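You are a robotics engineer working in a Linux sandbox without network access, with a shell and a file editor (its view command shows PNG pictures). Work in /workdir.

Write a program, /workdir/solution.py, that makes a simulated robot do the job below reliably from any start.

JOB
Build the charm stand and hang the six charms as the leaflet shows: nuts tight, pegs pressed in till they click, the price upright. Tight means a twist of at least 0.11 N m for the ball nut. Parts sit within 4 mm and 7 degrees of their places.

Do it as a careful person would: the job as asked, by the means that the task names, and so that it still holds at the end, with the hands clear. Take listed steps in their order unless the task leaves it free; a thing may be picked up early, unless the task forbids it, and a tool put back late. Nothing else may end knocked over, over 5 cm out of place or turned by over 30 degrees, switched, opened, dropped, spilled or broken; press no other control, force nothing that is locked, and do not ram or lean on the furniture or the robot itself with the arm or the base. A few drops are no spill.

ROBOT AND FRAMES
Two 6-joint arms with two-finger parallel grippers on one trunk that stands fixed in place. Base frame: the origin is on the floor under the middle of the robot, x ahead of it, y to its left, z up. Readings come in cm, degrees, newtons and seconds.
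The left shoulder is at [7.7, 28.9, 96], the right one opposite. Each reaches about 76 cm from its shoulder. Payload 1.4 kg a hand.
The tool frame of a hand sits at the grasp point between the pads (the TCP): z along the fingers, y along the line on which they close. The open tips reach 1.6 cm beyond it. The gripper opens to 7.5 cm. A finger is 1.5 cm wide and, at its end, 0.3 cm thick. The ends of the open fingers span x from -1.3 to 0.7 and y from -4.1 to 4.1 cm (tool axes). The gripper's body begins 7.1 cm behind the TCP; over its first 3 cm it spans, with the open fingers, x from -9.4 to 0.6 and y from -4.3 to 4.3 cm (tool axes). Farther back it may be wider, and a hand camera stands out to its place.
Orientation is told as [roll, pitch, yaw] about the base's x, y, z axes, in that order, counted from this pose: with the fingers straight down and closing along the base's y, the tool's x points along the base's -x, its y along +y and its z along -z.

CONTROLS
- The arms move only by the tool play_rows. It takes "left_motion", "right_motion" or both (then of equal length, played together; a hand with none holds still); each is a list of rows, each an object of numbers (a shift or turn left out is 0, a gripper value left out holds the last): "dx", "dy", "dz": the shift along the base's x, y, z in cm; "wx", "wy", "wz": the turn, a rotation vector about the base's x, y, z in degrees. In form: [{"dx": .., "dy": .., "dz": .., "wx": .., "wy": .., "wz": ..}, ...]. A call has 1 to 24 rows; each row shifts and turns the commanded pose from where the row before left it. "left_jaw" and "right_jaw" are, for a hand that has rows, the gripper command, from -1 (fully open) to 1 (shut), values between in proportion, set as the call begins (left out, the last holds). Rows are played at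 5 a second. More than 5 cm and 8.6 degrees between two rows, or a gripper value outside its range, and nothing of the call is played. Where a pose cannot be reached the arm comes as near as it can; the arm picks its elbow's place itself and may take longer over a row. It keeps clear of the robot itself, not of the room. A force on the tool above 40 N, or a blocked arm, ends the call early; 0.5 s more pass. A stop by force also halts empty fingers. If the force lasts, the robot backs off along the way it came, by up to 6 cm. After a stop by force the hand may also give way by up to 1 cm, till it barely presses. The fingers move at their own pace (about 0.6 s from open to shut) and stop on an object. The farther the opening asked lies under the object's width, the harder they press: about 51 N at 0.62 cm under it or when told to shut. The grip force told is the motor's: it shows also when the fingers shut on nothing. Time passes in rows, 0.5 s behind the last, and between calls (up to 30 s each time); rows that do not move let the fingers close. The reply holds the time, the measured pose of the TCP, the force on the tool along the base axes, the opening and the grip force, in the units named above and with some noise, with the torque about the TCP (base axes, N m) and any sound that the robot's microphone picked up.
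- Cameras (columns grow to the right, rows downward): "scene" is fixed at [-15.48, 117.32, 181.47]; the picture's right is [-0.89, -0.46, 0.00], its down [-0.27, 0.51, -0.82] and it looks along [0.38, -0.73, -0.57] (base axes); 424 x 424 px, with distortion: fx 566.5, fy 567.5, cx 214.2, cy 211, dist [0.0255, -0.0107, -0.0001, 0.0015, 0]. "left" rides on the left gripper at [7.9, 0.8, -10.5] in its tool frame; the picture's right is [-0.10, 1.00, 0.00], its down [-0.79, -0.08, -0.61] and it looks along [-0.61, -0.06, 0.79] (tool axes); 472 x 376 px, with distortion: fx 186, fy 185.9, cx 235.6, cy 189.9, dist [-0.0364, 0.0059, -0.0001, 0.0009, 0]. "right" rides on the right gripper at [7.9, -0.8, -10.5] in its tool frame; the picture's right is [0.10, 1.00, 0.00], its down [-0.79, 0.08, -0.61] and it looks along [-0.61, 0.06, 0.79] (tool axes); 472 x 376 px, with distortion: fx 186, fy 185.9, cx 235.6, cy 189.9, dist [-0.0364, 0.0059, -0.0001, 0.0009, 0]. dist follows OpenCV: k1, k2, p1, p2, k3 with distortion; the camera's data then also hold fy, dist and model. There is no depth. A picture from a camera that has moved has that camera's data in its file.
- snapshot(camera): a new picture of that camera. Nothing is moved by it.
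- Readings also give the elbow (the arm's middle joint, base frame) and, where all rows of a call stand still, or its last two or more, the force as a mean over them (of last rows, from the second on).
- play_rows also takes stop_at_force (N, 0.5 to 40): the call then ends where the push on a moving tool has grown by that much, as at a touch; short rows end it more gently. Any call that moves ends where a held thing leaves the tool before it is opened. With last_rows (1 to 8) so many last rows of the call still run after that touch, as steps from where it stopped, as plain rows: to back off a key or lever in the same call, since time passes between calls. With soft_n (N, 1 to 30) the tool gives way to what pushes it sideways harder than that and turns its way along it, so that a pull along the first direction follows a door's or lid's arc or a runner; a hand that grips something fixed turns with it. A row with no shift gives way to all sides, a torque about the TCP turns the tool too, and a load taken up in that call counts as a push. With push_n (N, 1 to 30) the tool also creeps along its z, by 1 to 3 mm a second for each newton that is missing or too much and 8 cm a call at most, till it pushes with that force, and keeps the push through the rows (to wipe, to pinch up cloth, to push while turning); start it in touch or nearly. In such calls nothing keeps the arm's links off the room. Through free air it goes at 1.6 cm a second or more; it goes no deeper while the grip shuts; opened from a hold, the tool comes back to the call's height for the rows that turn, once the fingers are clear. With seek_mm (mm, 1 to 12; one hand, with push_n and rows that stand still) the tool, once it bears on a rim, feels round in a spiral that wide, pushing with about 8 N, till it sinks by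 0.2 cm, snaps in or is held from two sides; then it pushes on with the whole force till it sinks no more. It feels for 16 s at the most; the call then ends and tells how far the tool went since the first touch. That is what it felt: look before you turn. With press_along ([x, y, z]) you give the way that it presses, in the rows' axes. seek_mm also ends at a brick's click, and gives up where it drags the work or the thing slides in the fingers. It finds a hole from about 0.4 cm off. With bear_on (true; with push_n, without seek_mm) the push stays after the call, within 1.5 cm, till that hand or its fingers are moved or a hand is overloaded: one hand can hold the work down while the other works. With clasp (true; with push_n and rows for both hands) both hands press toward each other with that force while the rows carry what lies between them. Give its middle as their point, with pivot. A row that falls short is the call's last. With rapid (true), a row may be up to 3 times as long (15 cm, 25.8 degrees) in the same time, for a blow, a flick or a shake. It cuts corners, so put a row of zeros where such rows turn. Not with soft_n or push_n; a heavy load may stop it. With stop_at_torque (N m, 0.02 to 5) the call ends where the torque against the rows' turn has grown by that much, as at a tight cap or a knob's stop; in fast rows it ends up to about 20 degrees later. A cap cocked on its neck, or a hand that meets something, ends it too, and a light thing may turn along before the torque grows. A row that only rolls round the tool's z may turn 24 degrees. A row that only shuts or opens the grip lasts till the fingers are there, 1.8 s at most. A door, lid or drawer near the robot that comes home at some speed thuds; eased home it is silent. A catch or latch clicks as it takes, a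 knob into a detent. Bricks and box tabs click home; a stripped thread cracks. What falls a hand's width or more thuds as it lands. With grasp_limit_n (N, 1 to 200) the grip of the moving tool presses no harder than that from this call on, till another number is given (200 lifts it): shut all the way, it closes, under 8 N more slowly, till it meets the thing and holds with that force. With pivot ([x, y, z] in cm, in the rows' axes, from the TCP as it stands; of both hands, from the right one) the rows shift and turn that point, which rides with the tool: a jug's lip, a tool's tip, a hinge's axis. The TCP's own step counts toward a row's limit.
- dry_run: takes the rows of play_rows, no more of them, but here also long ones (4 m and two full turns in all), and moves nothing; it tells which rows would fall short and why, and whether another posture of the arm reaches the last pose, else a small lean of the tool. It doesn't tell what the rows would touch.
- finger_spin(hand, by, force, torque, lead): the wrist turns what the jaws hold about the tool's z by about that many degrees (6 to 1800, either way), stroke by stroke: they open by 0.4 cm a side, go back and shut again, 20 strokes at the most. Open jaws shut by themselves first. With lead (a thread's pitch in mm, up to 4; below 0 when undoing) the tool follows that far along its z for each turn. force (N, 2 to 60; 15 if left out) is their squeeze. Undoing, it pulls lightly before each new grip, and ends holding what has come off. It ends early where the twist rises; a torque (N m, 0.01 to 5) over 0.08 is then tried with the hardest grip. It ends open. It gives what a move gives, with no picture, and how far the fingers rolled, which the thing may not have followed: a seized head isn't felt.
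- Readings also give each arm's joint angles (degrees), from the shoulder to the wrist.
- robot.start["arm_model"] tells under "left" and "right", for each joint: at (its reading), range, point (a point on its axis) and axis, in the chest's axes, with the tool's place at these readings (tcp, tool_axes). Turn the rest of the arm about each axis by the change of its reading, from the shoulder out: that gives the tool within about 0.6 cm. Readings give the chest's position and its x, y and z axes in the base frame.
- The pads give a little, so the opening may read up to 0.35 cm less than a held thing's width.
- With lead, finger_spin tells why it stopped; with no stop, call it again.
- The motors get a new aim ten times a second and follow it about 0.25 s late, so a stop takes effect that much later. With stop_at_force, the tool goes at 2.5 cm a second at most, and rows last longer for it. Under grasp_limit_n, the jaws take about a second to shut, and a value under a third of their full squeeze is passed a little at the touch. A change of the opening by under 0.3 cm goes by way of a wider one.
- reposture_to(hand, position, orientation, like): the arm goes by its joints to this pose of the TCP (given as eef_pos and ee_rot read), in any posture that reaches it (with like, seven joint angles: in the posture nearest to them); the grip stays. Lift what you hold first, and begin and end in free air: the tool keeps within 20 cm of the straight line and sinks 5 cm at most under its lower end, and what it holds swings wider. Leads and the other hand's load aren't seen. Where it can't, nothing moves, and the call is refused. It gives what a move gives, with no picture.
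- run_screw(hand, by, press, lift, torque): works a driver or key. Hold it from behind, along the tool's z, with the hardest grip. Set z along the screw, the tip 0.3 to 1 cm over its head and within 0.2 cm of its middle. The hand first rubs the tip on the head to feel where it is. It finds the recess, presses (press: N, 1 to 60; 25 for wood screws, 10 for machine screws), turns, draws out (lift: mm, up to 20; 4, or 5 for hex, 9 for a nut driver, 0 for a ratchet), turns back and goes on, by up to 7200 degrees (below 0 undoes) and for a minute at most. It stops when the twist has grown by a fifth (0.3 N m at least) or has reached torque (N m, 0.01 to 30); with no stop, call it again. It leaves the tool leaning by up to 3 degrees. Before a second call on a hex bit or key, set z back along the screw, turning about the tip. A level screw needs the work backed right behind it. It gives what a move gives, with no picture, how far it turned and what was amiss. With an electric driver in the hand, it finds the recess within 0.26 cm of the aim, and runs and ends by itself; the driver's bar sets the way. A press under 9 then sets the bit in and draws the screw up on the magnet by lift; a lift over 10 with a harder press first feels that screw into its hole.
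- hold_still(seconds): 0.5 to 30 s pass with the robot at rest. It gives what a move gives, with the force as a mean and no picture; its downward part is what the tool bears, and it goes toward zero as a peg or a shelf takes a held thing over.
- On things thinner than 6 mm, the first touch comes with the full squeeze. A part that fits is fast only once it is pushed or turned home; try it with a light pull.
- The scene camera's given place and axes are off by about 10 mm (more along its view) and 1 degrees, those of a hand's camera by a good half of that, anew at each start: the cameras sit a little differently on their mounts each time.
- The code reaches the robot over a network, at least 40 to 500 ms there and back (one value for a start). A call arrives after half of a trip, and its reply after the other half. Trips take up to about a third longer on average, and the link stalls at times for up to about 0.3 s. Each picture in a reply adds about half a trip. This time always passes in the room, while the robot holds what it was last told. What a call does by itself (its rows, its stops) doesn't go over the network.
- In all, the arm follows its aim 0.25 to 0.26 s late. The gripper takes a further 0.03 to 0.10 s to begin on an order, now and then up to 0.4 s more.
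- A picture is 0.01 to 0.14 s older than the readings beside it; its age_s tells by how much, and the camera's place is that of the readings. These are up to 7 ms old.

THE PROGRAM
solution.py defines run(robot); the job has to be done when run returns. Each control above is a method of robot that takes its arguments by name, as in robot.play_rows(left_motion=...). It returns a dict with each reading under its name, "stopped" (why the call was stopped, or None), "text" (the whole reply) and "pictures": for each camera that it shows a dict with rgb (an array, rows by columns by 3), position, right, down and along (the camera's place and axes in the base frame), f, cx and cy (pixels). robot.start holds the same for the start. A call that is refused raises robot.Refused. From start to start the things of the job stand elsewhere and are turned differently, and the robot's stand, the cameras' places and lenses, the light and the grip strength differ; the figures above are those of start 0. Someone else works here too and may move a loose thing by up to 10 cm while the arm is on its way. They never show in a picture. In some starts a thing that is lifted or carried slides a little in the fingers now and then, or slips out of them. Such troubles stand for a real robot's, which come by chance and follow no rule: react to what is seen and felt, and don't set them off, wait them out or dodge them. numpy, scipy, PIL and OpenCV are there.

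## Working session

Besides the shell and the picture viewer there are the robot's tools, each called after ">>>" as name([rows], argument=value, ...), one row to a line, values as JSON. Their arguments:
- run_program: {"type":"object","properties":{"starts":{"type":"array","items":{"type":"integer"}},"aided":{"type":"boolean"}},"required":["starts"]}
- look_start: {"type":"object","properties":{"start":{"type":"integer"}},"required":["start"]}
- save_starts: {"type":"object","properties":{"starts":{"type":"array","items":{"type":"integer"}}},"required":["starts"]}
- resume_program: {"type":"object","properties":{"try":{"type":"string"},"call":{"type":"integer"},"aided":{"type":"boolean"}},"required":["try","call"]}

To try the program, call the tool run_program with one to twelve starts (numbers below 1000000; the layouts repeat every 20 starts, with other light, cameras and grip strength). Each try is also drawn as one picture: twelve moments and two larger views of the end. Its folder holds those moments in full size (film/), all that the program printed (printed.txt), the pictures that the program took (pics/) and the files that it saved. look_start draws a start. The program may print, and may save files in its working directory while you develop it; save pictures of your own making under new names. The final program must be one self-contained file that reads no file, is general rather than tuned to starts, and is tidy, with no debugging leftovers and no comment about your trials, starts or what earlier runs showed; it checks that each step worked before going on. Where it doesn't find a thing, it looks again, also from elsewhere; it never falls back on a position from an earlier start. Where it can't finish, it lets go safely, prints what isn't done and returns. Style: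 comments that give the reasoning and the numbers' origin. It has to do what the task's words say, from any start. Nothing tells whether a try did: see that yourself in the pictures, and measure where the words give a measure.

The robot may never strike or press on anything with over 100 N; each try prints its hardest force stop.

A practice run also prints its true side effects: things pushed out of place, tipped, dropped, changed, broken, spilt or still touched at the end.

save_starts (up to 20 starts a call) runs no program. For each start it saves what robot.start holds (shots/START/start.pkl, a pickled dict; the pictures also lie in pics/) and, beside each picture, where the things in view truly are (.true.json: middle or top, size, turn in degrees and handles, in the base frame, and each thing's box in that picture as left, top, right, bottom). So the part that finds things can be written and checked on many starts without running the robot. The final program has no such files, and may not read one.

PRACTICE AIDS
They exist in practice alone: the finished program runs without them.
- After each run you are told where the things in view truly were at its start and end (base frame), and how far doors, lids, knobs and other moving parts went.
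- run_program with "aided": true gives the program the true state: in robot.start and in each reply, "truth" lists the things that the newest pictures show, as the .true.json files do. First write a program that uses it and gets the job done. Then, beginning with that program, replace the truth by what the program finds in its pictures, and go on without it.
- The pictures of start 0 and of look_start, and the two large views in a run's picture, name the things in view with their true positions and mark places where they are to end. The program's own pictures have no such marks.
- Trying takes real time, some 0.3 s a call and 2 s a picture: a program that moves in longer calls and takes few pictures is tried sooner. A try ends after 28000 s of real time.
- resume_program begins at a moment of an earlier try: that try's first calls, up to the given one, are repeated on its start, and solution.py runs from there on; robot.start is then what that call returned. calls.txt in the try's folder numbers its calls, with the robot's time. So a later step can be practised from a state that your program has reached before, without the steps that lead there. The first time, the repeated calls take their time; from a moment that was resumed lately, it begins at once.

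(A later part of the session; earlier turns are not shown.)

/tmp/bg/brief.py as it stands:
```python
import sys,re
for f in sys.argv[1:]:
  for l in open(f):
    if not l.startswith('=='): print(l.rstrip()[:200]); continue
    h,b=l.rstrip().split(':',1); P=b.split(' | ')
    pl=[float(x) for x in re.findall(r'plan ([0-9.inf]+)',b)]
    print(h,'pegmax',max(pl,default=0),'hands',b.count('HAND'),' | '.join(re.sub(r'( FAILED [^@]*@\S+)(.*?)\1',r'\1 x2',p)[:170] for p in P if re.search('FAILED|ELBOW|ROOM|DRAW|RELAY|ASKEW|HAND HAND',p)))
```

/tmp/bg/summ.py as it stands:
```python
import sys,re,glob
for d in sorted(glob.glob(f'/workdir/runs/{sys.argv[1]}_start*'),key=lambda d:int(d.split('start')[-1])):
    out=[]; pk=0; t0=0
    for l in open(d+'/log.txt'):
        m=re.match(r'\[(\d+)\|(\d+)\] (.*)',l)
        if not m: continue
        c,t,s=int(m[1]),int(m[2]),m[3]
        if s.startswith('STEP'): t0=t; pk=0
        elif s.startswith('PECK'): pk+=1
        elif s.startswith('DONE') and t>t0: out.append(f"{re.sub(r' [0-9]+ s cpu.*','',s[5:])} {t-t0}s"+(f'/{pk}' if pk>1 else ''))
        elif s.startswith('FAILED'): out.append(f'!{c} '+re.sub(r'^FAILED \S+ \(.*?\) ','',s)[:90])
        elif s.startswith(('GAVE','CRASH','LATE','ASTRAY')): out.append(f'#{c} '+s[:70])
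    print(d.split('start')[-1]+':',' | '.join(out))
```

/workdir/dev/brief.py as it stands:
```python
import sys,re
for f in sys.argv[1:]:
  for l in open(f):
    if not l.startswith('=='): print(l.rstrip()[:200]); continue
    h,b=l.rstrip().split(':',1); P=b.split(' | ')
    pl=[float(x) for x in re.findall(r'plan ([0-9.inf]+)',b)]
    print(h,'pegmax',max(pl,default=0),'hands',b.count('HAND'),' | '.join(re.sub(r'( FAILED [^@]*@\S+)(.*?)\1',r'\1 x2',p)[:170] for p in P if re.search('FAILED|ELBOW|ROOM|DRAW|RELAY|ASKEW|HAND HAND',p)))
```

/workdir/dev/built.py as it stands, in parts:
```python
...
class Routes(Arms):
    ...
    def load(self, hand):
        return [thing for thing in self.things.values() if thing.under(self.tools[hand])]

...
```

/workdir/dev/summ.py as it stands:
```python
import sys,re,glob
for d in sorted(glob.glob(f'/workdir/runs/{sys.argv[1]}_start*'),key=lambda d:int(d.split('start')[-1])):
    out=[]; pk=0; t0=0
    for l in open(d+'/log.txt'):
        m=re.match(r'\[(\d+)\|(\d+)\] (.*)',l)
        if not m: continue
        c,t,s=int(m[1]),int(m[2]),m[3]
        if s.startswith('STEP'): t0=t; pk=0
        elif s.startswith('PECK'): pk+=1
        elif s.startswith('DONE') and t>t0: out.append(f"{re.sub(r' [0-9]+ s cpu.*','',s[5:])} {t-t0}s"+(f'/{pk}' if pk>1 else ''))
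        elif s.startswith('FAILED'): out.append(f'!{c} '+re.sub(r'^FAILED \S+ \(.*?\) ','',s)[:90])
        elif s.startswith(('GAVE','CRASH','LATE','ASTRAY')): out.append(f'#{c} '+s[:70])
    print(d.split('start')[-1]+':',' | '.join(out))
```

>>> run_program(starts=[100,101,103,107,109,111,112,113,114,115,116,118], aided=true)

```text
start 100: the program ran to its end; ended at 2420 s after 1321 calls; force stops 0; side effects: none; picture: runs/043_start100/film.png
truly, at the start (base frame, cm): stand plinth middle [65.1, -6.6, 74.9], turned -89.0 degrees; stand post middle [66.0, 23.4, 83.5], turned -89.0 degrees; stand post middle [66.1, 16.4, 83.5], turned -89.0 degrees; peg rail middle [41.6, 6.8, 75.2], turned -91.0 degrees; star charm middle [58.1, -34.5, 77.8], turned -95.0 degrees; flower charm middle [49.7, -28.1, 77.9], turned -95.0 degrees; cloud charm middle [67.1, -35.3, 77.5], turned -95.0 degrees; butterfly charm middle [58.6, -29.0, 77.8], turned -95.0 degrees; tree charm middle [49.2, -33.7, 77.8], turned -95.0 degrees; house charm middle [67.6, -29.8, 77.8], turned -95.0 degrees; header sign middle [57.6, 19.7, 77.9], turned -89.0 degrees; price board middle [49.6, 19.5, 77.7], turned -89.0 degrees; ball nut middle [39.8, 27.7, 75.2], turned 30.0 degrees; ball nut middle [54.6, 29.6, 75.2], turned 90.0 degrees; charm peg middle [49.6, 3.5, 75.8], turned -97.0 degrees; charm peg middle [49.1, -0.5, 75.8], turned -97.0 degrees
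truly, at the end (base frame, cm): stand plinth middle [58.2, -5.0, 74.9], turned -96.0 degrees; stand post middle [61.8, 8.9, 82.9], turned -97.0 degrees; stand post middle [59.0, -19.3, 82.9], turned 83.0 degrees; peg rail middle [60.4, -5.3, 89.5], turned -96.0 degrees; star charm middle [59.7, 6.4, 87.0], turned -98.0 degrees; flower charm middle [58.5, 1.9, 87.0], turned -97.0 degrees; cloud charm middle [58.2, -2.7, 87.4], turned -93.0 degrees; butterfly charm middle [57.7, -7.3, 87.0], turned -96.0 degrees; tree charm middle [56.9, -11.9, 87.0], turned -94.0 degrees; house charm middle [56.5, -16.4, 87.1], turned -95.0 degrees; header sign middle [60.5, -5.3, 92.2], turned -96.0 degrees; price board middle [54.8, -4.6, 77.1], turned -96.0 degrees; ball nut middle [59.0, -19.3, 91.8], turned -79.0 degrees; ball nut middle [61.8, 8.9, 91.8], turned 101.0 degrees; charm peg middle [58.9, 6.4, 89.5], turned -96.0 degrees; charm peg middle [57.5, -7.3, 89.4], turned -97.0 degrees

start 101: the program ran to its end; ended at 2302 s after 1265 calls; force stops 0; side effects: none; picture: runs/043_start101/film.png
truly, at the start (base frame, cm): stand plinth middle [54.8, -4.0, 74.9], turned -90.0 degrees; stand post middle [54.0, 25.0, 83.5], turned -90.0 degrees; stand post middle [54.0, 18.0, 83.5], turned -90.0 degrees; peg rail middle [30.9, -2.3, 75.2], turned -97.0 degrees; star charm middle [47.5, -32.9, 77.8], turned -79.0 degrees; flower charm middle [37.7, -29.1, 77.9], turned -79.0 degrees; cloud charm middle [56.4, -31.2, 77.5], turned -79.0 degrees; butterfly charm middle [46.5, -27.4, 77.8], turned -79.0 degrees; tree charm middle [38.7, -34.6, 77.8], turned -79.0 degrees; house charm middle [55.3, -25.7, 77.8], turned -79.0 degrees; header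 sign middle [45.5, 21.6, 77.9], turned -90.0 degrees; price board middle [37.5, 21.6, 77.7], turned -90.0 degrees; ball nut middle [42.4, 10.9, 75.2], turned -108.0 degrees; ball nut middle [43.7, 5.7, 75.2], turned -177.0 degrees; charm peg middle [39.4, 2.0, 75.8], turned -91.0 degrees; charm peg middle [39.3, -2.1, 75.8], turned -91.0 degrees
truly, at the end (base frame, cm): stand plinth middle [54.5, -3.1, 74.9], turned -91.0 degrees; stand post middle [56.7, 11.0, 82.9], turned -92.0 degrees; stand post middle [56.2, -17.3, 82.9], turned -92.0 degrees; peg rail middle [56.3, -3.2, 89.5], turned -91.0 degrees; star charm middle [53.8, 8.3, 87.0], turned -92.0 degrees; flower charm middle [53.7, 3.7, 86.9], turned -91.0 degrees; cloud charm middle [53.5, -0.9, 87.4], turned -89.0 degrees; butterfly charm middle [53.8, -5.4, 87.0], turned -91.0 degrees; tree charm middle [53.4, -10.1, 87.0], turned -89.0 degrees; house charm middle [53.4, -14.7, 87.0], turned -88.0 degrees; header sign middle [56.2, -3.2, 92.2], turned -90.0 degrees; price board middle [51.0, -3.0, 77.1], turned -91.0 degrees; ball nut middle [56.4, 11.0, 91.9], turned -154.0 degrees; ball nut middle [55.9, -17.3, 91.9], turned 134.0 degrees; charm peg middle [53.4, -5.4, 89.4], turned -99.0 degrees; charm peg middle [53.5, -10.1, 89.4], turned -97.0 degrees

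start 103: the program ran to its end; ended at 2292 s after 1324 calls; force stops 0; side effects: none; picture: runs/043_start103/film.png
truly, at the start (base frame, cm): stand plinth middle [63.4, 1.4, 74.9], turned -81.0 degrees; stand post middle [66.6, 33.5, 83.5], turned -83.0 degrees; stand post middle [67.4, 26.5, 83.5], turned -83.0 degrees; peg rail middle [40.7, -12.8, 75.2], turned -90.0 degrees; star charm middle [58.3, -32.2, 77.8], turned -67.0 degrees; flower charm middle [47.8, -30.7, 77.9], turned -67.0 degrees; cloud charm middle [66.5, -28.7, 77.5], turned -67.0 degrees; butterfly charm middle [56.1, -27.1, 77.8], turned -67.0 degrees; tree charm middle [50.0, -35.8, 77.8], turned -67.0 degrees; house charm middle [64.3, -23.5, 77.8], turned -67.0 degrees; header sign middle [58.5, 29.0, 77.9], turned -83.0 degrees; price board middle [50.6, 28.0, 77.7], turned -83.0 degrees; ball nut middle [47.9, 16.5, 75.2], turned -100.0 degrees; ball nut middle [41.5, 27.2, 75.2], turned -30.0 degrees; charm peg middle [47.6, 4.8, 75.8], turned -88.0 degrees; charm peg middle [47.7, 0.7, 75.8], turned -88.0 degrees
truly, at the end (base frame, cm): stand plinth middle [60.6, 1.5, 74.9], turned -74.0 degrees; stand post middle [58.7, 15.6, 82.9], turned -75.0 degrees; stand post middle [66.4, -11.7, 82.9], turned 105.0 degrees; peg rail middle [62.4, 1.9, 89.5], turned -74.0 degrees; star charm middle [56.7, 12.3, 87.0], turned -71.0 degrees; flower charm middle [58.0, 7.8, 87.0], turned -74.0 degrees; cloud charm middle [59.4, 3.5, 87.4], turned -74.0 degrees; butterfly charm middle [60.5, -1.0, 87.0], turned -76.0 degrees; tree charm middle [61.4, -5.5, 87.0], turned -72.0 degrees; house charm middle [63.0, -9.9, 87.0], turned -73.0 degrees; header sign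 middle [62.3, 1.9, 92.2], turned -74.0 degrees; price board middle [57.3, 0.6, 77.1], turned -74.0 degrees; ball nut middle [66.1, -11.7, 91.9], turned -171.0 degrees; ball nut middle [58.4, 15.6, 91.9], turned -48.0 degrees; charm peg middle [59.1, 3.4, 89.4], turned -73.0 degrees; charm peg middle [56.7, 12.2, 89.4], turned -82.0 degrees

start 107: the program ran to its end; ended at 2035 s after 1123 calls; force stops 0; side effects: none; picture: runs/043_start107/film.png
truly, at the start (base frame, cm): stand plinth middle [59.4, -3.0, 74.9], turned -99.0 degrees; stand post middle [61.7, 28.0, 83.5], turned -82.0 degrees; stand post middle [62.7, 21.1, 83.5], turned -82.0 degrees; peg rail middle [35.7, -9.3, 75.2], turned -83.0 degrees; star charm middle [51.5, -38.6, 77.8], turned -110.0 degrees; flower charm middle [44.9, -30.3, 77.9], turned -110.0 degrees; cloud charm middle [59.9, -41.6, 77.5], turned -110.0 degrees; butterfly charm middle [53.3, -33.3, 77.8], turned -110.0 degrees; tree charm middle [43.0, -35.6, 77.8], turned -110.0 degrees; house charm middle [61.8, -36.3, 77.8], turned -110.0 degrees; header sign middle [53.8, 23.4, 77.9], turned -82.0 degrees; price board middle [45.9, 22.2, 77.7], turned -82.0 degrees; ball nut middle [39.2, 22.3, 75.2], turned 5.0 degrees; ball nut middle [36.6, 31.7, 75.2], turned 99.0 degrees; charm peg middle [43.7, 3.9, 75.8], turned -86.0 degrees; charm peg middle [44.0, -0.2, 75.8], turned -86.0 degrees
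truly, at the end (base frame, cm): stand plinth middle [55.9, -0.7, 74.9], turned -92.0 degrees; stand post middle [58.5, 13.4, 82.9], turned -93.0 degrees; stand post middle [57.7, -14.9, 82.9], turned -93.0 degrees; peg rail middle [58.2, -0.8, 89.5], turned -92.0 degrees; star charm middle [55.8, 10.8, 87.0], turned -92.0 degrees; flower charm middle [55.8, 6.2, 87.0], turned -92.0 degrees; cloud charm middle [55.8, 1.7, 87.4], turned -89.0 degrees; tree charm middle [55.3, -7.6, 87.1], turned -93.0 degrees; house charm middle [55.3, -12.2, 87.1], turned -87.0 degrees; header sign middle [58.1, -0.8, 92.2], turned -92.0 degrees; price board middle [52.5, -0.6, 77.1], turned -92.0 degrees; ball nut middle [57.7, -14.9, 91.8], turned -114.0 degrees; ball nut middle [58.5, 13.4, 91.8], turned -39.0 degrees; charm peg middle [55.4, -3.0, 89.5], turned -94.0 degrees; charm peg middle [55.1, -12.2, 89.5], turned -94.0 degrees; charm peg middle [55.8, 10.8, 89.5], turned -94.0 degrees

start 109: the program ran to its end; ended at 1716 s after 939 calls; force stops 0; side effects: none; picture: runs/043_start109/film.png
truly, at the start (base frame, cm): stand plinth middle [61.2, 3.1, 74.9], turned -91.0 degrees; stand post middle [59.8, 33.7, 83.5], turned -90.0 degrees; stand post middle [59.8, 26.7, 83.5], turned -90.0 degrees; peg rail middle [36.8, -4.2, 75.2], turned -91.0 degrees; star charm middle [52.3, -30.3, 77.8], turned -90.0 degrees; flower charm middle [43.2, -24.8, 77.9], turned -90.0 degrees; cloud charm middle [61.3, -30.2, 77.5], turned -90.0 degrees; butterfly charm middle [52.2, -24.7, 77.8], turned -90.0 degrees; tree charm middle [43.3, -30.4, 77.8], turned -90.0 degrees; house charm middle [61.2, -24.6, 77.8], turned -90.0 degrees; header sign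 middle [51.3, 30.2, 77.9], turned -90.0 degrees; price board middle [43.3, 30.2, 77.7], turned -90.0 degrees; ball nut middle [51.1, 17.3, 75.2], turned 106.0 degrees; ball nut middle [33.4, 35.7, 75.2], turned -54.0 degrees; charm peg middle [44.8, 3.6, 75.8], turned -72.0 degrees; charm peg middle [46.1, -0.3, 75.8], turned -72.0 degrees
truly, at the end (base frame, cm): stand plinth middle [58.1, 1.9, 74.9], turned -78.0 degrees; stand post middle [57.2, 16.2, 82.9], turned -79.0 degrees; stand post middle [63.3, -11.5, 82.9], turned 12.0 degrees; peg rail middle [60.3, 2.3, 89.5], turned -78.0 degrees; star charm middle [55.5, 13.0, 87.0], turned -71.0 degrees; flower charm middle [56.1, 8.5, 87.0], turned -77.0 degrees; cloud charm middle [57.6, -32.5, 76.4], turned -73.0 degrees; butterfly charm middle [52.2, -24.7, 77.8], turned -90.0 degrees; tree charm middle [43.2, -30.3, 77.8], turned -90.0 degrees; house charm middle [61.2, -24.7, 77.8], turned -90.0 degrees; header sign middle [51.3, 30.1, 77.9], turned -90.0 degrees; price board middle [54.7, 1.2, 77.1], turned -77.0 degrees; ball nut middle [49.6, 18.4, 75.2], turned 86.0 degrees; ball nut middle [57.1, 16.2, 91.8], turned 167.0 degrees; charm peg middle [59.1, -5.0, 89.5], turned -78.0 degrees; charm peg middle [55.1, 12.9, 89.4], turned -83.0 degrees

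start 111: the program ran to its end; ended at 2911 s after 1640 calls; force stops 0; side effects: cs peg5 is still touched; picture: runs/043_start111/film.png
truly, at the start (base frame, cm): stand plinth middle [62.8, -3.5, 74.9], turned -85.0 degrees; stand post middle [75.2, 29.7, 83.5], turned -91.0 degrees; stand post middle [75.1, 22.7, 83.5], turned -91.0 degrees; peg rail middle [38.1, -12.5, 75.2], turned -88.0 degrees; star charm middle [57.8, -32.3, 77.8], turned -97.0 degrees; flower charm middle [49.5, -25.7, 77.9], turned -97.0 degrees; cloud charm middle [66.7, -33.4, 77.5], turned -97.0 degrees; butterfly charm middle [58.5, -26.8, 77.8], turned -97.0 degrees; tree charm middle [48.9, -31.2, 77.8], turned -97.0 degrees; house charm middle [67.4, -27.8, 77.8], turned -97.0 degrees; header sign middle [66.7, 26.3, 77.9], turned -91.0 degrees; price board middle [58.7, 26.5, 77.7], turned -91.0 degrees; ball nut middle [45.3, 25.1, 75.2], turned -63.0 degrees; ball nut middle [36.7, 14.9, 75.2], turned 125.0 degrees; charm peg middle [51.8, 14.1, 75.8], turned -101.0 degrees; charm peg middle [51.0, 10.1, 75.8], turned -101.0 degrees
truly, at the end (base frame, cm): stand plinth middle [59.8, 2.6, 74.9], turned -64.0 degrees; stand post middle [55.1, 16.6, 82.9], turned -64.0 degrees; stand post middle [69.5, -7.8, 84.5], turned 118.0 degrees; peg rail middle [62.0, 4.6, 90.4], turned -59.0 degrees; star charm middle [57.8, -32.3, 77.8], turned -97.0 degrees; flower charm middle [49.5, -25.7, 77.9], turned -97.0 degrees; butterfly charm middle [58.5, -26.8, 77.8], turned -97.0 degrees; tree charm middle [48.9, -31.2, 77.8], turned -97.0 degrees; house charm middle [67.4, -27.8, 77.8], turned -97.0 degrees; header sign middle [62.7, 27.5, 77.9],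 turned -81.0 degrees; price board middle [56.7, 1.1, 77.1], turned -64.0 degrees; ball nut middle [54.5, 16.9, 91.9], turned -24.0 degrees; ball nut middle [69.0, -7.5, 93.5], turned 74.0 degrees; charm peg middle [65.1, -7.1, 90.7], turned -63.0 degrees; charm peg middle [50.9, -1.5, 74.5], turned -174.0 degrees; charm peg middle [47.1, 5.2, 75.8], turned -88.0 degrees

start 112: the program ran to its end; ended at 2142 s after 1049 calls; force stops 0; side effects: none; picture: runs/043_start112/film.png
truly, at the start (base frame, cm): stand plinth middle [62.1, -0.5, 74.9], turned -93.0 degrees; stand post middle [68.0, 28.1, 83.5], turned -92.0 degrees; stand post middle [67.7, 21.1, 83.5], turned -92.0 degrees; peg rail middle [41.4, 6.5, 75.2], turned -84.0 degrees; star charm middle [55.3, -29.5, 77.8], turned -83.0 degrees; flower charm middle [45.7, -25.0, 77.9], turned -83.0 degrees; cloud charm middle [64.2, -28.4, 77.5], turned -83.0 degrees; butterfly charm middle [54.6, -23.9, 77.8], turned -83.0 degrees; tree charm middle [46.4, -30.6, 77.8], turned -83.0 degrees; house charm middle [63.6, -22.8, 77.8], turned -83.0 degrees; header sign middle [59.4, 25.0, 77.9], turned -92.0 degrees; price board middle [51.4, 25.3, 77.7], turned -92.0 degrees; ball nut middle [41.8, 26.5, 75.2], turned 35.0 degrees; ball nut middle [42.2, 35.1, 75.2], turned -27.0 degrees; charm peg middle [50.1, 6.3, 75.8], turned -90.0 degrees; charm peg middle [50.1, 2.3, 75.8], turned -90.0 degrees
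truly, at the end (base frame, cm): stand plinth middle [54.8, 12.9, 74.9], turned -113.0 degrees; stand post middle [62.4, 25.0, 82.9], turned -112.0 degrees; stand post middle [54.8, -2.3, 82.7], turned 72.0 degrees; peg rail middle [58.7, 11.2, 89.4], turned -106.0 degrees; star charm middle [55.3, -29.5, 77.8], turned -83.0 degrees; flower charm middle [45.7, -25.0, 77.9], turned -83.0 degrees; cloud charm middle [64.2, -28.4, 77.5], turned -83.0 degrees; butterfly charm middle [54.6, -23.9, 77.8], turned -83.0 degrees; tree charm middle [46.4, -30.6, 77.8], turned -83.0 degrees; house charm middle [63.6, -22.8, 77.8], turned -83.0 degrees; header sign middle [55.8, 37.1, 77.9], turned -112.0 degrees; price board middle [51.9, 14.2, 77.1], turned -113.0 degrees; ball nut middle [54.8, -2.4, 91.7], turned -87.0 degrees; ball nut middle [62.4, 25.0, 91.8], turned -44.0 degrees; charm peg middle [58.2, 2.8, 74.6], turned 160.0 degrees; charm peg middle [57.5, 0.1, 75.7], turned -74.0 degrees

start 113: the program ran to its end; ended at 2079 s after 1124 calls; force stops 0; side effects: none; picture: runs/043_start113/film.png
truly, at the start (base frame, cm): stand plinth middle [55.7, -10.5, 74.9], turned -96.0 degrees; stand post middle [59.6, 23.7, 83.5], turned -94.0 degrees; stand post middle [59.1, 16.8, 83.5], turned -94.0 degrees; peg rail middle [31.2, -0.7, 75.2], turned -93.0 degrees; flower charm middle [41.4, -35.0, 77.9], turned -111.0 degrees; cloud charm middle [56.2, -46.7, 77.5], turned -111.0 degrees; butterfly charm middle [49.8, -38.2, 77.8], turned -111.0 degrees; tree charm middle [39.4, -40.2, 77.8], turned -111.0 degrees; house charm middle [58.2, -41.5, 77.8], turned -111.0 degrees; header sign middle [50.9, 20.8, 77.9], turned -94.0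 degrees; price board middle [42.9, 21.3, 77.7], turned -94.0 degrees; ball nut middle [37.6, 7.1, 75.2], turned 139.0 degrees; ball nut middle [34.4, 23.1, 75.2], turned -131.0 degrees; charm peg middle [39.3, 0.6, 75.8], turned -76.0 degrees; charm peg middle [40.3, -3.4, 75.8], turned -76.0 degrees; charm peg middle [41.3, -7.5, 75.8], turned -76.0 degrees
truly, at the end (base frame, cm): stand plinth middle [55.3, -9.3, 74.9], turned -98.0 degrees; stand post middle [59.4, 4.4, 82.9], turned -99.0 degrees; stand post middle [55.4, -23.7, 82.9], turned 172.0 degrees; peg rail middle [57.4, -9.6, 89.5], turned -98.0 degrees; star charm middle [56.2, 2.1, 87.0], turned -94.0 degrees; flower charm middle [55.6, -2.4, 87.0], turned -94.0 degrees; cloud charm middle [55.3, -7.0, 87.4], turned -99.0 degrees; butterfly charm middle [54.6, -11.5, 87.1], turned -98.0 degrees; tree charm middle [53.7, -16.1, 87.1], turned -98.0 degrees; house charm middle [52.9, -20.6, 87.0], turned -98.0 degrees; header sign middle [57.4, -9.7, 92.2], turned -98.0 degrees; price board middle [51.9, -8.8, 77.1], turned -98.0 degrees; ball nut middle [55.4, -23.7, 91.8], turned 98.0 degrees; ball nut middle [59.3, 4.4, 91.8], turned -119.0 degrees; charm peg middle [54.4, -11.5, 89.5], turned -99.0 degrees; charm peg middle [55.1, -7.0, 89.4], turned -96.0 degrees

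start 114: the program ran to its end; ended at 2790 s after 1377 calls; force stops 0; side effects: none; picture: runs/043_start114/film.png
truly, at the start (base frame, cm): stand plinth middle [55.5, -4.7, 74.9], turned -89.0 degrees; stand post middle [55.6, 26.2, 83.5], turned -91.0 degrees; stand post middle [55.4, 19.2, 83.5], turned -91.0 degrees; peg rail middle [31.1, -0.7, 75.2], turned -94.0 degrees; star charm middle [47.6, -38.8, 77.8], turned -84.0 degrees; flower charm middle [38.1, -34.1, 77.9], turned -84.0 degrees; cloud charm middle [56.6, -37.9, 77.5], turned -84.0 degrees; butterfly charm middle [47.1, -33.2, 77.8], turned -84.0 degrees; tree charm middle [38.7, -39.7, 77.8], turned -84.0 degrees; house charm middle [56.0, -32.4, 77.8], turned -84.0 degrees; header sign middle [47.0, 22.9, 77.9], turned -91.0 degrees; price board middle [39.0, 23.0, 77.7], turned -91.0 degrees; ball nut middle [66.6, 21.8, 75.2], turned 55.0 degrees; ball nut middle [29.5, 24.9, 75.2], turned 180.0 degrees; charm peg middle [38.4, -1.9, 75.8], turned -73.0 degrees; charm peg middle [39.5, -5.8, 75.8], turned -73.0 degrees
truly, at the end (base frame, cm): stand plinth middle [54.6, -2.1, 74.9], turned -92.0 degrees; stand post middle [56.9, 12.0, 82.9], turned -92.0 degrees; stand post middle [56.2, -16.3, 82.9], turned 177.0 degrees; peg rail middle [56.4, -2.2, 89.5], turned -92.0 degrees; star charm middle [53.4, 9.4, 86.9], turned -114.0 degrees; flower charm middle [53.8, 4.8, 86.9], turned -92.0 degrees; cloud charm middle [53.9, 0.2, 87.4], turned -91.0 degrees; butterfly charm middle [53.8, -4.5, 87.0], turned -91.0 degrees; tree charm middle [53.4, -9.0, 87.0], turned -88.0 degrees; house charm middle [52.9, -13.6, 87.0], turned -91.0 degrees; header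 sign middle [56.3, -2.2, 92.2], turned -92.0 degrees; price board middle [51.2, -2.0, 77.1], turned -91.0 degrees; ball nut middle [55.9, -16.3, 91.9], turned -165.0 degrees; ball nut middle [56.6, 12.0, 91.9], turned -171.0 degrees; charm peg middle [53.9, 4.8, 89.4], turned -89.0 degrees; charm peg middle [53.8, 0.2, 89.4], turned -98.0 degrees

start 115: the program ran to its end; ended at 1594 s after 786 calls; force stops 0; side effects: none; picture: runs/043_start115/film.png
truly, at the start (base frame, cm): stand plinth middle [66.0, -15.3, 74.9], turned -86.0 degrees; stand post middle [68.0, 14.8, 83.5], turned -84.0 degrees; stand post middle [68.7, 7.9, 83.5], turned -84.0 degrees; peg rail middle [38.2, -6.2, 75.2], turned -86.0 degrees; star charm middle [52.2, -46.8, 77.8], turned -77.0 degrees; flower charm middle [42.2, -43.3, 77.9], turned -77.0 degrees; cloud charm middle [61.0, -44.8, 77.5], turned -77.0 degrees; butterfly charm middle [51.0, -41.3, 77.8], turned -77.0 degrees; tree charm middle [43.4, -48.7, 77.8], turned -77.0 degrees; house charm middle [59.8, -39.4, 77.8], turned -77.0 degrees; header sign middle [59.9, 10.5, 77.9], turned -84.0 degrees; price board middle [51.9, 9.7, 77.7], turned -84.0 degrees; ball nut middle [46.3, -1.2, 75.2], turned 146.0 degrees; ball nut middle [44.0, 17.6, 75.2], turned -100.0 degrees; charm peg middle [54.8, -9.0, 75.8], turned -98.0 degrees; charm peg middle [54.2, -13.0, 75.8], turned -98.0 degrees
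truly, at the end (base frame, cm): stand plinth middle [57.5, -10.7, 74.9], turned -105.0 degrees; stand post middle [63.3, 2.4, 82.9], turned -108.0 degrees; stand post middle [56.0, -25.0, 82.9], turned -107.0 degrees; peg rail middle [59.7, -11.4, 89.5], turned -105.0 degrees; star charm middle [52.2, -46.8, 77.8], turned -77.0 degrees; flower charm middle [42.2, -43.3, 77.9], turned -77.0 degrees; cloud charm middle [61.0, -44.8, 77.5], turned -77.0 degrees; butterfly charm middle [51.0, -41.3, 77.8], turned -77.0 degrees; tree charm middle [43.4, -48.7, 77.8], turned -77.0 degrees; house charm middle [59.8, -39.4, 77.8], turned -77.0 degrees; header sign middle [56.8, 12.9, 77.9], turned -84.0 degrees; price board middle [54.2, -9.9, 77.1], turned -104.0 degrees; ball nut middle [56.0, -25.0, 91.8], turned 119.0 degrees; ball nut middle [63.3, 2.4, 91.8], turned 172.0 degrees; charm peg middle [50.4, -7.1, 75.7], turned -86.0 degrees; charm peg middle [49.0, -11.2, 75.6], turned -99.0 degrees

start 116: the program ran to its end; ended at 2322 s after 1298 calls; force stops 0; side effects: none; picture: runs/043_start116/film.png
truly, at the start (base frame, cm): stand plinth middle [59.2, -0.3, 74.9], turned -90.0 degrees; stand post middle [63.5, 27.9, 83.5], turned -90.0 degrees; stand post middle [63.4, 20.9, 83.5], turned -90.0 degrees; peg rail middle [39.4, -2.1, 75.2], turned -97.0 degrees; star charm middle [54.8, -32.0, 77.8], turned -68.0 degrees; flower charm middle [44.3, -30.2, 77.9], turned -68.0 degrees; cloud charm middle [63.1, -28.6, 77.5], turned -68.0 degrees; butterfly charm middle [52.7, -26.8, 77.8], turned -68.0 degrees; tree charm middle [46.4, -35.3, 77.8], turned -68.0 degrees; house charm middle [61.0, -23.4, 77.8], turned -68.0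 degrees; header sign middle [54.9, 24.5, 77.9], turned -90.0 degrees; price board middle [46.9, 24.5, 77.7], turned -90.0 degrees; ball nut middle [71.5, 18.1, 75.2], turned -166.0 degrees; ball nut middle [51.9, 36.4, 75.2], turned -146.0 degrees; charm peg middle [49.6, 9.3, 75.8], turned -93.0 degrees; charm peg middle [49.4, 5.2, 75.8], turned -93.0 degrees
truly, at the end (base frame, cm): stand plinth middle [64.5, 0.5, 74.9], turned -70.0 degrees; stand post middle [61.7, 14.5, 82.9], turned -72.0 degrees; stand post middle [71.3, -12.2, 82.9], turned -72.0 degrees; peg rail middle [66.4, 1.1, 89.5], turned -70.0 degrees; star charm middle [59.8, 10.9, 87.0], turned -37.0 degrees; flower charm middle [61.6, 6.7, 86.9], turned -62.0 degrees; cloud charm middle [62.6, 2.2, 87.3], turned -59.0 degrees; butterfly charm middle [64.8, -1.9, 87.1], turned -79.0 degrees; tree charm middle [66.0, -6.4, 87.0], turned -70.0 degrees; house charm middle [67.6, -10.8, 87.0], turned -68.0 degrees; header sign middle [66.4, 1.1, 92.2], turned -70.0 degrees; price board middle [61.5, -0.6, 77.1], turned -70.0 degrees; ball nut middle [71.1, -12.2, 91.9], turned 170.0 degrees; ball nut middle [61.5, 14.5, 91.9], turned -164.0 degrees; charm peg middle [66.2, -6.3, 89.4], turned -78.0 degrees; charm peg middle [60.0, 11.0, 89.4], turned -69.0 degrees

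start 118: the program ran to its end; ended at 2030 s after 1170 calls; force stops 0; side effects: none; picture: runs/043_start118/film.png
truly, at the start (base frame, cm): stand plinth middle [65.3, -10.7, 74.9], turned -90.0 degrees; stand post middle [65.0, 25.0, 83.5], turned -82.0 degrees; stand post middle [66.0, 18.1, 83.5], turned -82.0 degrees; peg rail middle [39.8, -9.1, 75.2], turned -90.0 degrees; star charm middle [54.0, -40.6, 77.8], turned -95.0 degrees; flower charm middle [45.6, -34.2, 77.9], turned -95.0 degrees; cloud charm middle [63.0, -41.5, 77.5], turned -95.0 degrees; butterfly charm middle [54.5, -35.1, 77.8], turned -95.0 degrees; tree charm middle [45.1, -39.8, 77.8], turned -95.0 degrees; house charm middle [63.5, -35.9, 77.8], turned -95.0 degrees; header sign middle [57.1, 20.3, 77.9], turned -82.0 degrees; price board middle [49.2, 19.2, 77.7], turned -82.0 degrees; ball nut middle [40.3, 14.6, 75.2], turned -150.0 degrees; ball nut middle [45.5, -0.9, 75.2], turned 92.0 degrees; charm peg middle [54.4, -6.2, 75.8], turned -97.0 degrees; charm peg middle [53.9, -10.2, 75.8], turned -97.0 degrees
truly, at the end (base frame, cm): stand plinth middle [60.2, -2.1, 74.9], turned -77.0 degrees; stand post middle [59.3, 12.2, 82.9], turned -78.0 degrees; stand post middle [65.5, -15.5, 82.9], turned 102.0 degrees; peg rail middle [62.5, -1.7, 89.5], turned -77.0 degrees; star charm middle [57.3, 8.9, 87.0], turned -73.0 degrees; flower charm middle [58.2, 4.4, 87.0], turned -79.0 degrees; cloud charm middle [59.3, 0.0, 87.4], turned -78.0 degrees; butterfly charm middle [60.4, -4.1, 78.9], turned -79.0 degrees; tree charm middle [45.0, -39.8, 77.8], turned -96.0 degrees; house charm middle [63.5, -35.9, 77.8], turned -96.0 degrees; header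 sign middle [56.6, 21.9, 77.9], turned -77.0 degrees; price board middle [56.9, -2.8, 77.1], turned -77.0 degrees; ball nut middle [59.3, 12.2, 91.8], turned 156.0 degrees; ball nut middle [65.5, -15.5, 91.8], turned 92.0 degrees; charm peg middle [51.4, -5.5, 75.7], turned -107.0 degrees; charm peg middle [52.3, -10.0, 75.8], turned -102.0 degrees
```

```bash
cd /workdir; rm -rf runs/*/pics; python3 dev/summ.py 043 | cut -c1-1300; python3 dev/brief.py /tmp/s3.txt | cut -c1-400
```

```text
100: left post 56s | draw 29s | right post 79s | rail 112s/2 | left nut on 51s | left nut tight 460s | right nut on 49s | right nut tight 394s | price 60s/2 | peg 1 64s | peg 2 109s/2 | draw 37s | peg 3 113s/2 | peg 4 70s | peg 5 86s | peg 6 209s/4 | star 111s | flower 54s | cloud 47s | butterfly 40s | tree 48s | house 39s | header 71s | #1320 ASTRAY []
101: left post 50s | right post 58s | !89 no free way bridge>fetch>hand_over>reach_in>travel>route | rail 186s/5 | left nut on 52s | left nut tight 404s | right nut on 80s/3 | right nut tight 403s | price 50s | peg 1 69s | peg 2 160s/3 | peg 3 211s/4 | peg 4 61s | peg 5 68s | peg 6 64s | star 51s | flower 49s | cloud 47s | butterfly 41s | tree 45s | house 46s | header 75s | #1264 ASTRAY []
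103: left post 52s/2 | draw 26s | right post 75s | rail 158s/8 | left nut on 74s/2 | left nut tight 383s | right nut on 120s/6 | right nut tight 403s | draw 29s | price 51s | peg 1 118s/2 | peg 2 73s | peg 3 112s/2 | peg 4 80s | peg 5 123s/2 | peg 6 73s | star 48s | flower 45s | cloud 43s | butterfly 47s | tree 43s | house 39s | header 46s | #1323 ASTRAY []
107: left post 43s | draw 26s | right post 65s/2 | rail 89s/2 | left nut on 53s | left nut tight 427s | right nut on 67s/3 | right nut tight 397s | price 48s | peg 1 108s/2 | peg 2 62s | peg 3 61s | peg 4 59s | draw 36s | peg 5 67s | peg 6 68s | star 49s | flower 47s | cloud 42s | butterfly 37s | tree 39s | house 40s | header 74s | #1122 ASTRAY []
109: left post 46s | draw 33s | right post 133s | rail 118s/2 | left nut on 52s | left nut tight 381s | !342 no way to hold it start_nut>fetch>chain_of | !352 no way to hold it start_nut>fetch>chain_of | !360 no way to hold it start_nut>fetch>chain_of | !368 no way to hold it start_nut>fetch>chain_of | !376 no way to hold it start_nut>fetch>chain_of | #384 GAVE UP right nut on Failed('no way to hold it') | !384 out of reach tighten>sweep | !392 out of reach tighten>sweep | !400 out of reach tighten>sweep | !408 out of reach tighten>sweep | !416 out of reach tighten>sweep | #424 GAVE UP right nut tight Failed('out of reach') | price 66s/2 | peg 1 83s | peg 2 73s | peg 3 77s | peg 4 123s/2 | peg 5 73s | peg 6 77s | star 54s | flower 41s | !861 stopped in row 10 (right hand): the held thing left the tool; the commanded pose is now th | !877 the cloud is lost find | !892 the cloud is lost find | !908 the cloud is lost find | !925 the cloud is lost find | #936 GAVE UP cloud Failed('the cloud is lost') | #938 ASTRAY []
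111: left post 49s | right post 81s | rail 119s/2 | left nut on 62s/2 | left nut tight 418s | right nut on 123s/5 | right nut tight 467s | draw 31s | price 48s | peg 1 92s | draw 27s | !842 out of reach press_peg>enter>poke>press>settle>move>straight | peg 2 272s/3 | draw 28s | !1307 it doesn't go in press_peg>enter | !1334 out of reach press_peg>enter>poke>press>settle>move>straight | peg 3 941s/15 | !1559 no way to hold it press_peg>fetch>chain_of | !1568 no way to hold it press_peg>fetch>chain_of | !1575 no way to hold it press_peg>fetch>chain_of | #1640 LATE
112: left post 46s | draw 32s | right post 79s | rail 93s/2 | left nut on 55s | left nut tight 494s | right nut on 49s | right nut tight 403s | draw 30s | price 47s | draw 27s | !692 no room to back the rail press_peg>enter>poke>press | peg 1 234s/3 | !760 stopped in row 13 (left hand): the arm was blocked (hand on something outside); the comman | !777 the fingers missed it draw_near>grab | !794 the fingers missed it draw_near>grab | !809 the fingers missed it draw_near>grab | draw 117s | !819 it has been moved press_peg>fetch>pick>reach_in>check | !827 no way to hold it press_peg>fetch>chain_of | !834 no way to hold it press_peg>fetch>chain_of | !841 no way to hold it press_peg>fetch>chain_of | !848 no way to hold it press_peg>fetch>chain_of | #855 GAVE UP peg 2 Failed('no way to hold it') | peg 3 99s | !923 the fingers missed it press_peg>fetch>pick>clasp | !931 no way to hold it press_peg>fetch>chain_of | !937 no way to hold it press_peg>fetch>chain_of | !943 no way to hold it press_peg>fetch>chain_of | !949 no way to hold it press_peg>fetch>chain_of | #955 GAVE UP peg 4 Failed('no way to hold it') | !955 no way to hold it press_peg>fetch>chain_of | peg 5 97s | !1009 no way to hold it press_peg>fetch>chain_of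 | !1018 no way to hold it press_peg>fetch>chain_of | !1025 no way to
113: left post 44s | right post 94s | rail 117s/2 | left nut on 55s | left nut tight 384s | right nut on 69s/2 | right nut tight 385s | price 58s/2 | peg 1 116s/2 | peg 2 78s | peg 3 151s/3 | peg 4 66s | peg 5 67s | peg 6 58s | star 46s | flower 45s | cloud 43s | butterfly 40s | tree 38s | house 37s | header 59s | #1123 ASTRAY []
114: left post 58s | right post 118s | rail 100s/2 | left nut on 59s | left nut tight 457s | !381 it has been moved start_nut>fetch>pick>reach_in>check | right nut on 169s/4 | right nut tight 451s | price 58s | peg 1 73s | peg 2 167s/2 | peg 3 73s | peg 4 181s/2 | peg 5 75s | peg 6 184s/3 | star 121s | !1180 the ring isn't round the peg hang | flower 98s | cloud 52s | butterfly 51s | tree 49s | house 44s | header 77s | #1376 ASTRAY ['star']
115: left post 52s | draw 29s | right post 50s | rail 119s/4 | left nut on 53s | left nut tight 472s | right nut on 51s | right nut tight 390s | draw 38s | price 66s/2 | draw 28s | !626 no way to hold it press_peg>fetch>chain_of | peg 1 85s | !675 no way to hold it press_peg>fetch>chain_of | !685 no way to hold it press_peg>fetch>chain_of | !692 no way to hold it press_peg>fetch>chain_of | !699 no way to hold it press_peg>fetch>chain_of | !706 no way to hold it press_peg>fetch>chain_of | #713 GAVE UP peg 2 Failed('no way to hold it') | !713 no way to hold it press_peg>fetch>chain_of | !720 no way to hold it press_peg>fetch>chain_of | !727 no way to hold it press_peg>fetch>chain_of | !734 no way to hold it press_peg>fetch>chain_of | !741 no way to hold it press_peg>fetch>chain_of | #748 GAVE UP peg 3 Failed('no way to hold it') | !748 no way to hold it press_peg>fetch>chain_of | !755 no way to hold it press_peg>fetch>chain_of | !762 no way to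 hold it press_peg>fetch>chain_of | !769 no way to hold it press_peg>fetch>chain_of | !776 no way to hold it press_peg>fetch>chain_of | #783 GAVE UP peg 4 Failed('no way to hold it') | #785 ASTRAY []
116: left post 42s | !64 stopped in row 9 (right hand): the arm was blocked; the commanded pose is now the measured | !81 stopped in row 15 (right hand): the arm was blocked; the commanded pose is now the measure | right post 117s | rail 159s/9 | left nut on 66s/2 | left nut tight 432s | !471 the fingers don't get round it start_nut>fetch>pick>reach_in | right nut on 121s | right nut tight 414s | price 43s | peg 1 67s | peg 2 151s/3 | peg 3 73s | peg 4 65s | peg 5 62s | peg 6 69s | star 44s | flower 41s | cloud 42s | butterfly 37s | tree 43s | !1218 it hasn't stayed hang>let_go | house 58s | !1253 no free way crown>fetch>hand_over>park>route | header 127s | #1297 ASTRAY []
118: left post 42s | draw 27s | right post 80s | rail 97s/2 | !168 it has been moved start_nut>fetch>pick>reach_in>check | left nut on 83s/2 | left nut tight 364s | right nut on 58s/2 | right nut tight 395s | price 44s | peg 1 81s | draw 26s | peg 2 105s/2 | !724 no way to hold it press_peg>fetch>chain_of | !733 no way to hold it press_peg>fetch>chain_of | !740 no way to hold it press_peg>fetch>chain_of | !747 no way to hold it press_peg>fetch>chain_of | !754 no way to hold it press_peg>fetch>chain_of | #761 GAVE UP peg 3 Failed('no way to hold it') | !761 no way to hold it press_peg>fetch>chain_of | peg 4 74s | !818 no way to hold it press_peg>fetch>chain_of | peg 5 156s/3 | !933 no way to hold it press_peg>fetch>chain_of | !942 no way to hold it press_peg>fetch>chain_of | !949 no way to hold it press_peg>fetch>chain_of | !956 no way to hold it press_peg>fetch>chain_of | !963 no way to hold it press_peg>fetch>chain_of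 | #970 GAVE UP peg 6 Failed('no way to hold it') | star 48s | flower 49s | cloud 45s | !1105 it hasn't stayed hang>let_go | !1119 the butterfly is lost find | !1132 the butterfly is lost find | !1145 the butterfly is lost find | !1158 the butterfly is lost find | #1167 GAVE UP butterfly Failed('the butterfly is lost') | #1169 ASTRAY []
== 2 calls 352 looks 255 clock 1165 cpu 289 pegmax 6.4 hands 3 DRAW: kit rack [50. 24.] -0 (0.2) -> [48. 23.] 6 (-3.0)
== 6 calls 353 looks 252 clock 1176 cpu 194 pegmax 4.9 hands 4 rail: r1.2 HAND FAILED no free way @bridge>fetch>hand_over>hand_over>reach_in>travel>travel>route>route HAND e71 e70 | star: r0.3 ROOM -1.36 | flower: r0.3 ROOM -0.24
== 8 calls 344 looks 251 clock 1142 cpu 139 pegmax 4.3 hands 2 DRAW: plinth [57. -1.] -11 (1.0) -> [55. -2.] -5 (-2.7)
== 10 calls 385 looks 273 clock 1280 cpu 144 pegmax 7.5 hands 2 DRAW: plinth [ 60. -16.] -9 (3.7) -> [ 58. -15.] -15 (0.5) | left nut on: r2.8 RELAY r1.1 e53 | right nut on: l1.0 RELAY r1.0 e59 | peg 3: hole 2 peg 5 tilt 1.0 plan 4.8 r3.1 FAILED no room to back the rail @press_peg>enter>enter>poke>press hole 3 peg 5 tilt 0.8 plan 0.0 e124
== 17 calls 344 looks 243 clock 1121 cpu 99 pegmax 5.1 hands 2 
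== 19 calls 353 looks 255 clock 1182 cpu 93 pegmax 4.9 hands 3 DRAW: plinth [61.  1.] -2 (3.0) -> [59. -1.] 7 (-3.1)
== 12 calls 363 looks 263 clock 1201 cpu 95 pegmax 5.6 hands 3 DRAW: plinth [62. -0.] -3 (2.6) -> [60. -2.] 3 (-1.9) | DRAW: kit rack [51. 25.] -2 (2.7) -> [49. 22.] 10 (-3.0)
== 5 calls 347 looks 251 clock 1139 cpu 94 pegmax 5.2 hands 2 DRAW: plinth [ 57. -11.] 8 (0.8) -> [55. -9.] 2 (-3.0)
```

```bash
cd /workdir/runs; for s in 100 101 103 113 114 116; do echo == $s; grep " END " 043_start$s/log.txt | cut -d' ' -f3- | tr '\n' '|' | sed 's/ charm//g; s/stand //g'; echo; done | cut -c1-1100; python3 - <<'E'
import json,glob
t=json.load(open(sorted(glob.glob('/workdir/shots/0/pics/*scene.true.json'))[0])); t=t if isinstance(t,list) else t.get('things',t)
print([x for x in t if 'peg' in x['name']][:2]); print([x for x in t if 'star' in x['name']][:1])
E
grep -E "PLACED peg|snapped" 043_start101/log.txt | cut -c1-260
```

```text
== 100
plinth [58.2, -5.0, 74.9] -96.0 0|post [61.8, 8.9, 82.9] -97.0 0|post [59.0, -19.3, 82.9] 83.0 0|peg rail [60.4, -5.3, 89.5] -96.0 90|star [59.7, 6.4, 87.0] -98.0 0|flower [58.5, 1.9, 87.0] -97.0 1|cloud [58.2, -2.7, 87.4] -93.0 1|butterfly [57.7, -7.3, 87.0] -96.0 1|tree [56.9, -11.9, 87.0] -94.0 1|house [56.5, -16.4, 87.1] -95.0 1|header sign [60.5, -5.3, 92.2] -96.0 0|price board [54.8, -4.6, 77.1] -96.0 0|ball nut [59.0, -19.3, 91.8] -79.0 0|ball nut [61.8, 8.9, 91.8] 101.0 0|charm peg [58.9, 6.4, 89.5] -96.0 91|charm peg [57.5, -7.3, 89.4] -97.0 91|
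== 101
plinth [54.5, -3.1, 74.9] -91.0 0|post [56.7, 11.0, 82.9] -92.0 2|post [56.2, -17.3, 82.9] -92.0 2|peg rail [56.3, -3.2, 89.5] -91.0 92|star [53.8, 8.3, 87.0] -92.0 5|flower [53.7, 3.7, 86.9] -91.0 2|cloud [53.5, -0.9, 87.4] -89.0 1|butterfly [53.8, -5.4, 87.0] -91.0 1|tree [53.4, -10.1, 87.0] -89.0 1|house [53.4, -14.7, 87.0] -88.0 2|header sign [56.2, -3.2, 92.2] -90.0 2|price board [51.0, -3.0, 77.1] -91.0 0|ball nut [56.4, 11.0, 91.9] -154.0 2|ball nut [55.9, -17.3, 91.9] 134.0 2|charm peg [53.4, -5.4, 89.4] -99.0 92|charm peg [53.5, -10.1, 89.4] -97.0 92|
== 103
plinth [60.6, 1.5, 74.9] -74.0 0|post [58.7, 15.6, 82.9] -75.0 2|post [66.4, -11.7, 82.9] 105.0 2|peg rail [62.4, 1.9, 89.5] -74.0 92|star [56.7, 12.3, 87.0] -71.0 2|flower [58.0, 7.8, 87.0] -74.0 2|cloud [59.4, 3.5, 87.4] -74.0 2|butterfly [60.5, -1.0, 87.0] -76.0 1|tree [61.4, -5.5, 87.0] -72.0 1|house [63.0, -9.9, 87.0] -73.0 1|header sign [62.3, 1.9, 92.2] -74.0 2|price board [57.3, 0.6, 77.1] -74.0 0|ball nut [66.1, -11.7, 91.9] -171.0 2|ball nut [58.4, 15.6, 91.9] -48.0 2|charm peg [59.1, 3.4, 89.4] -73.0 92|charm peg [56.7, 12.2, 89.4] -82.0 92|
== 113
plinth [55.3, -9.3, 74.9] -98.0 0|post [59.4, 4.4, 82.9] -99.0 0|post [55.4, -23.7, 82.9] 172.0 0|peg rail [57.4, -9.6, 89.5] -98.0 90|star [56.2, 2.1, 87.0] -94.0 1|flower [55.6, -2.4, 87.0] -94.0 5|cloud [55.3, -7.0, 87.4] -99.0 2|butterfly [54.6, -11.5, 87.1] -98.0 1|tree [53.7, -16.1, 87.1] -98.0 1|house [52.9, -20.6, 87.0] -98.0 1|header sign [57.4, -9.7, 92.2] -98.0 0|price board [51.9, -8.8, 77.1] -98.0 0|ball nut [55.4, -23.7, 91.8] 98.0 0|ball nut [59.3, 4.4, 91.8] -119.0 0|charm peg [54.4, -11.5, 89.5] -99.0 90|charm peg [55.1, -7.0, 89.4] -96.0 91|
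== 114
plinth [54.6, -2.1, 74.9] -92.0 0|post [56.9, 12.0, 82.9] -92.0 2|post [56.2, -16.3, 82.9] 177.0 2|peg rail [56.4, -2.2, 89.5] -92.0 92|star [53.4, 9.4, 86.9] -114.0 1|flower [53.8, 4.8, 86.9] -92.0 1|cloud [53.9, 0.2, 87.4] -91.0 1|butterfly [53.8, -4.5, 87.0] -91.0 4|tree [53.4, -9.0, 87.0] -88.0 2|house [52.9, -13.6, 87.0] -91.0 1|header sign [56.3, -2.2, 92.2] -92.0 2|price board [51.2, -2.0, 77.1] -91.0 0|ball nut [55.9, -16.3, 91.9] -165.0 2|ball nut [56.6, 12.0, 91.9] -171.0 2|charm peg [53.9, 4.8, 89.4] -89.0 93|charm peg [53.8, 0.2, 89.4] -98.0 92|
== 116
plinth [64.5, 0.5, 74.9] -70.0 0|post [61.7, 14.5, 82.9] -72.0 1|post [71.3, -12.2, 82.9] -72.0 1|peg rail [66.4, 1.1, 89.5] -70.0 91|star [59.8, 10.9, 87.0] -37.0 1|flower [61.6, 6.7, 86.9] -62.0 1|cloud [62.6, 2.2, 87.3] -59.0 1|butterfly [64.8, -1.9, 87.1] -79.0 1|tree [66.0, -6.4, 87.0] -70.0 1|house [67.6, -10.8, 87.0] -68.0 1|header sign [66.4, 1.1, 92.2] -70.0 1|price board [61.5, -0.6, 77.1] -70.0 6|ball nut [71.1, -12.2, 91.9] 170.0 1|ball nut [61.5, 14.5, 91.9] -164.0 1|charm peg [66.2, -6.3, 89.4] -78.0 92|charm peg [60.0, 11.0, 89.4] -69.0 92|
[{'name': 'peg rail', 'centre': [41.6, 6.8, 75.2], 'size': [32.0, 2.4, 1.8], 'yaw': -91.0, 'tilt': 90, 'foot_top_z': [74.0, 76.4], 'box': [181, 218, 240, 291]}, {'name': 'charm peg', 'centre': [49.6, 3.5, 75.8], 'size': [1.4, 1.4, 6.0], 'yaw': -97.0, 'tilt': 90, 'foot_top_z': [75.0, 76.7], 'box': [184, 231, 203, 241]}]
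[{'name': 'star charm', 'centre': [58.1, -34.5, 77.8], 'size': [3.2, 0.8, 6.3], 'yaw': -95.0, 'tilt': 0, 'foot_top_z': [74.7, 81.0]}]
[627|1364]   snapped 14
[633|1369] PLACED peg 5 67 0.48 [-0.03  0.   -0.09] [ 0.    0.16 -1.37] [(56.5, -3.5, 89.5, -91.0, 91), (39.4, 2.0, 75.8, -91.0, 90)] [(54.4, -3.4, 74.9, -91.0, 0)]
[743|1524]   snapped 14
[749|1530] PLACED peg 4 63 0.7 [-0.01 -0.02 -0.09] [-0.    0.16  0.42] [(56.4, -3.2, 89.5, -91.0, 91), (39.5, 2.2, 75.8, -91.0, 90)] [(54.4, -3.1, 74.9, -92.0, 0)]
[894|1735]   snapped 14
[900|1740] PLACED peg 1 61 0.56 [-0.08  0.02 -0.05] [ 0.    0.19 -0.81] [(56.4, -3.0, 89.5, -91.0, 91), (39.5, 2.2, 75.8, -91.0, 90)] [(54.5, -2.9, 74.9, -91.0, 0)]
[932|1796]   snapped 14
[938|1801] PLACED peg 0 66 0.73 [-0.13  0.01 -0.01] [ 0.    0.31 -1.39] [(56.4, -2.9, 89.5, -91.0, 91), (53.6, -5.1, 89.5, -90.0, 90)] [(54.5, -2.8, 74.9, -91.0, 0)]
[975|1863]   snapped 14
[981|1869] PLACED peg 2 22 0.64 [ 0.17 -0.01  0.02] [-0.    0.22 -0.06] [(56.2, -3.1, 89.5, -91.0, 92), (53.4, -5.3, 89.5, -95.0, 91)] [(54.5, -3.0, 74.9, -91.0, 0)]
[1018|1928]   snapped 14
[1024|1933] PLACED peg 3 60 0.58 [ 0.02  0.01 -0.01] [-0.    0.53  0.31] [(56.3, -3.2, 89.5, -91.0, 91), (53.5, -5.5, 89.5, -95.0, 91)] [(54.5, -3.1, 74.9, -91.0, 0)]
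```

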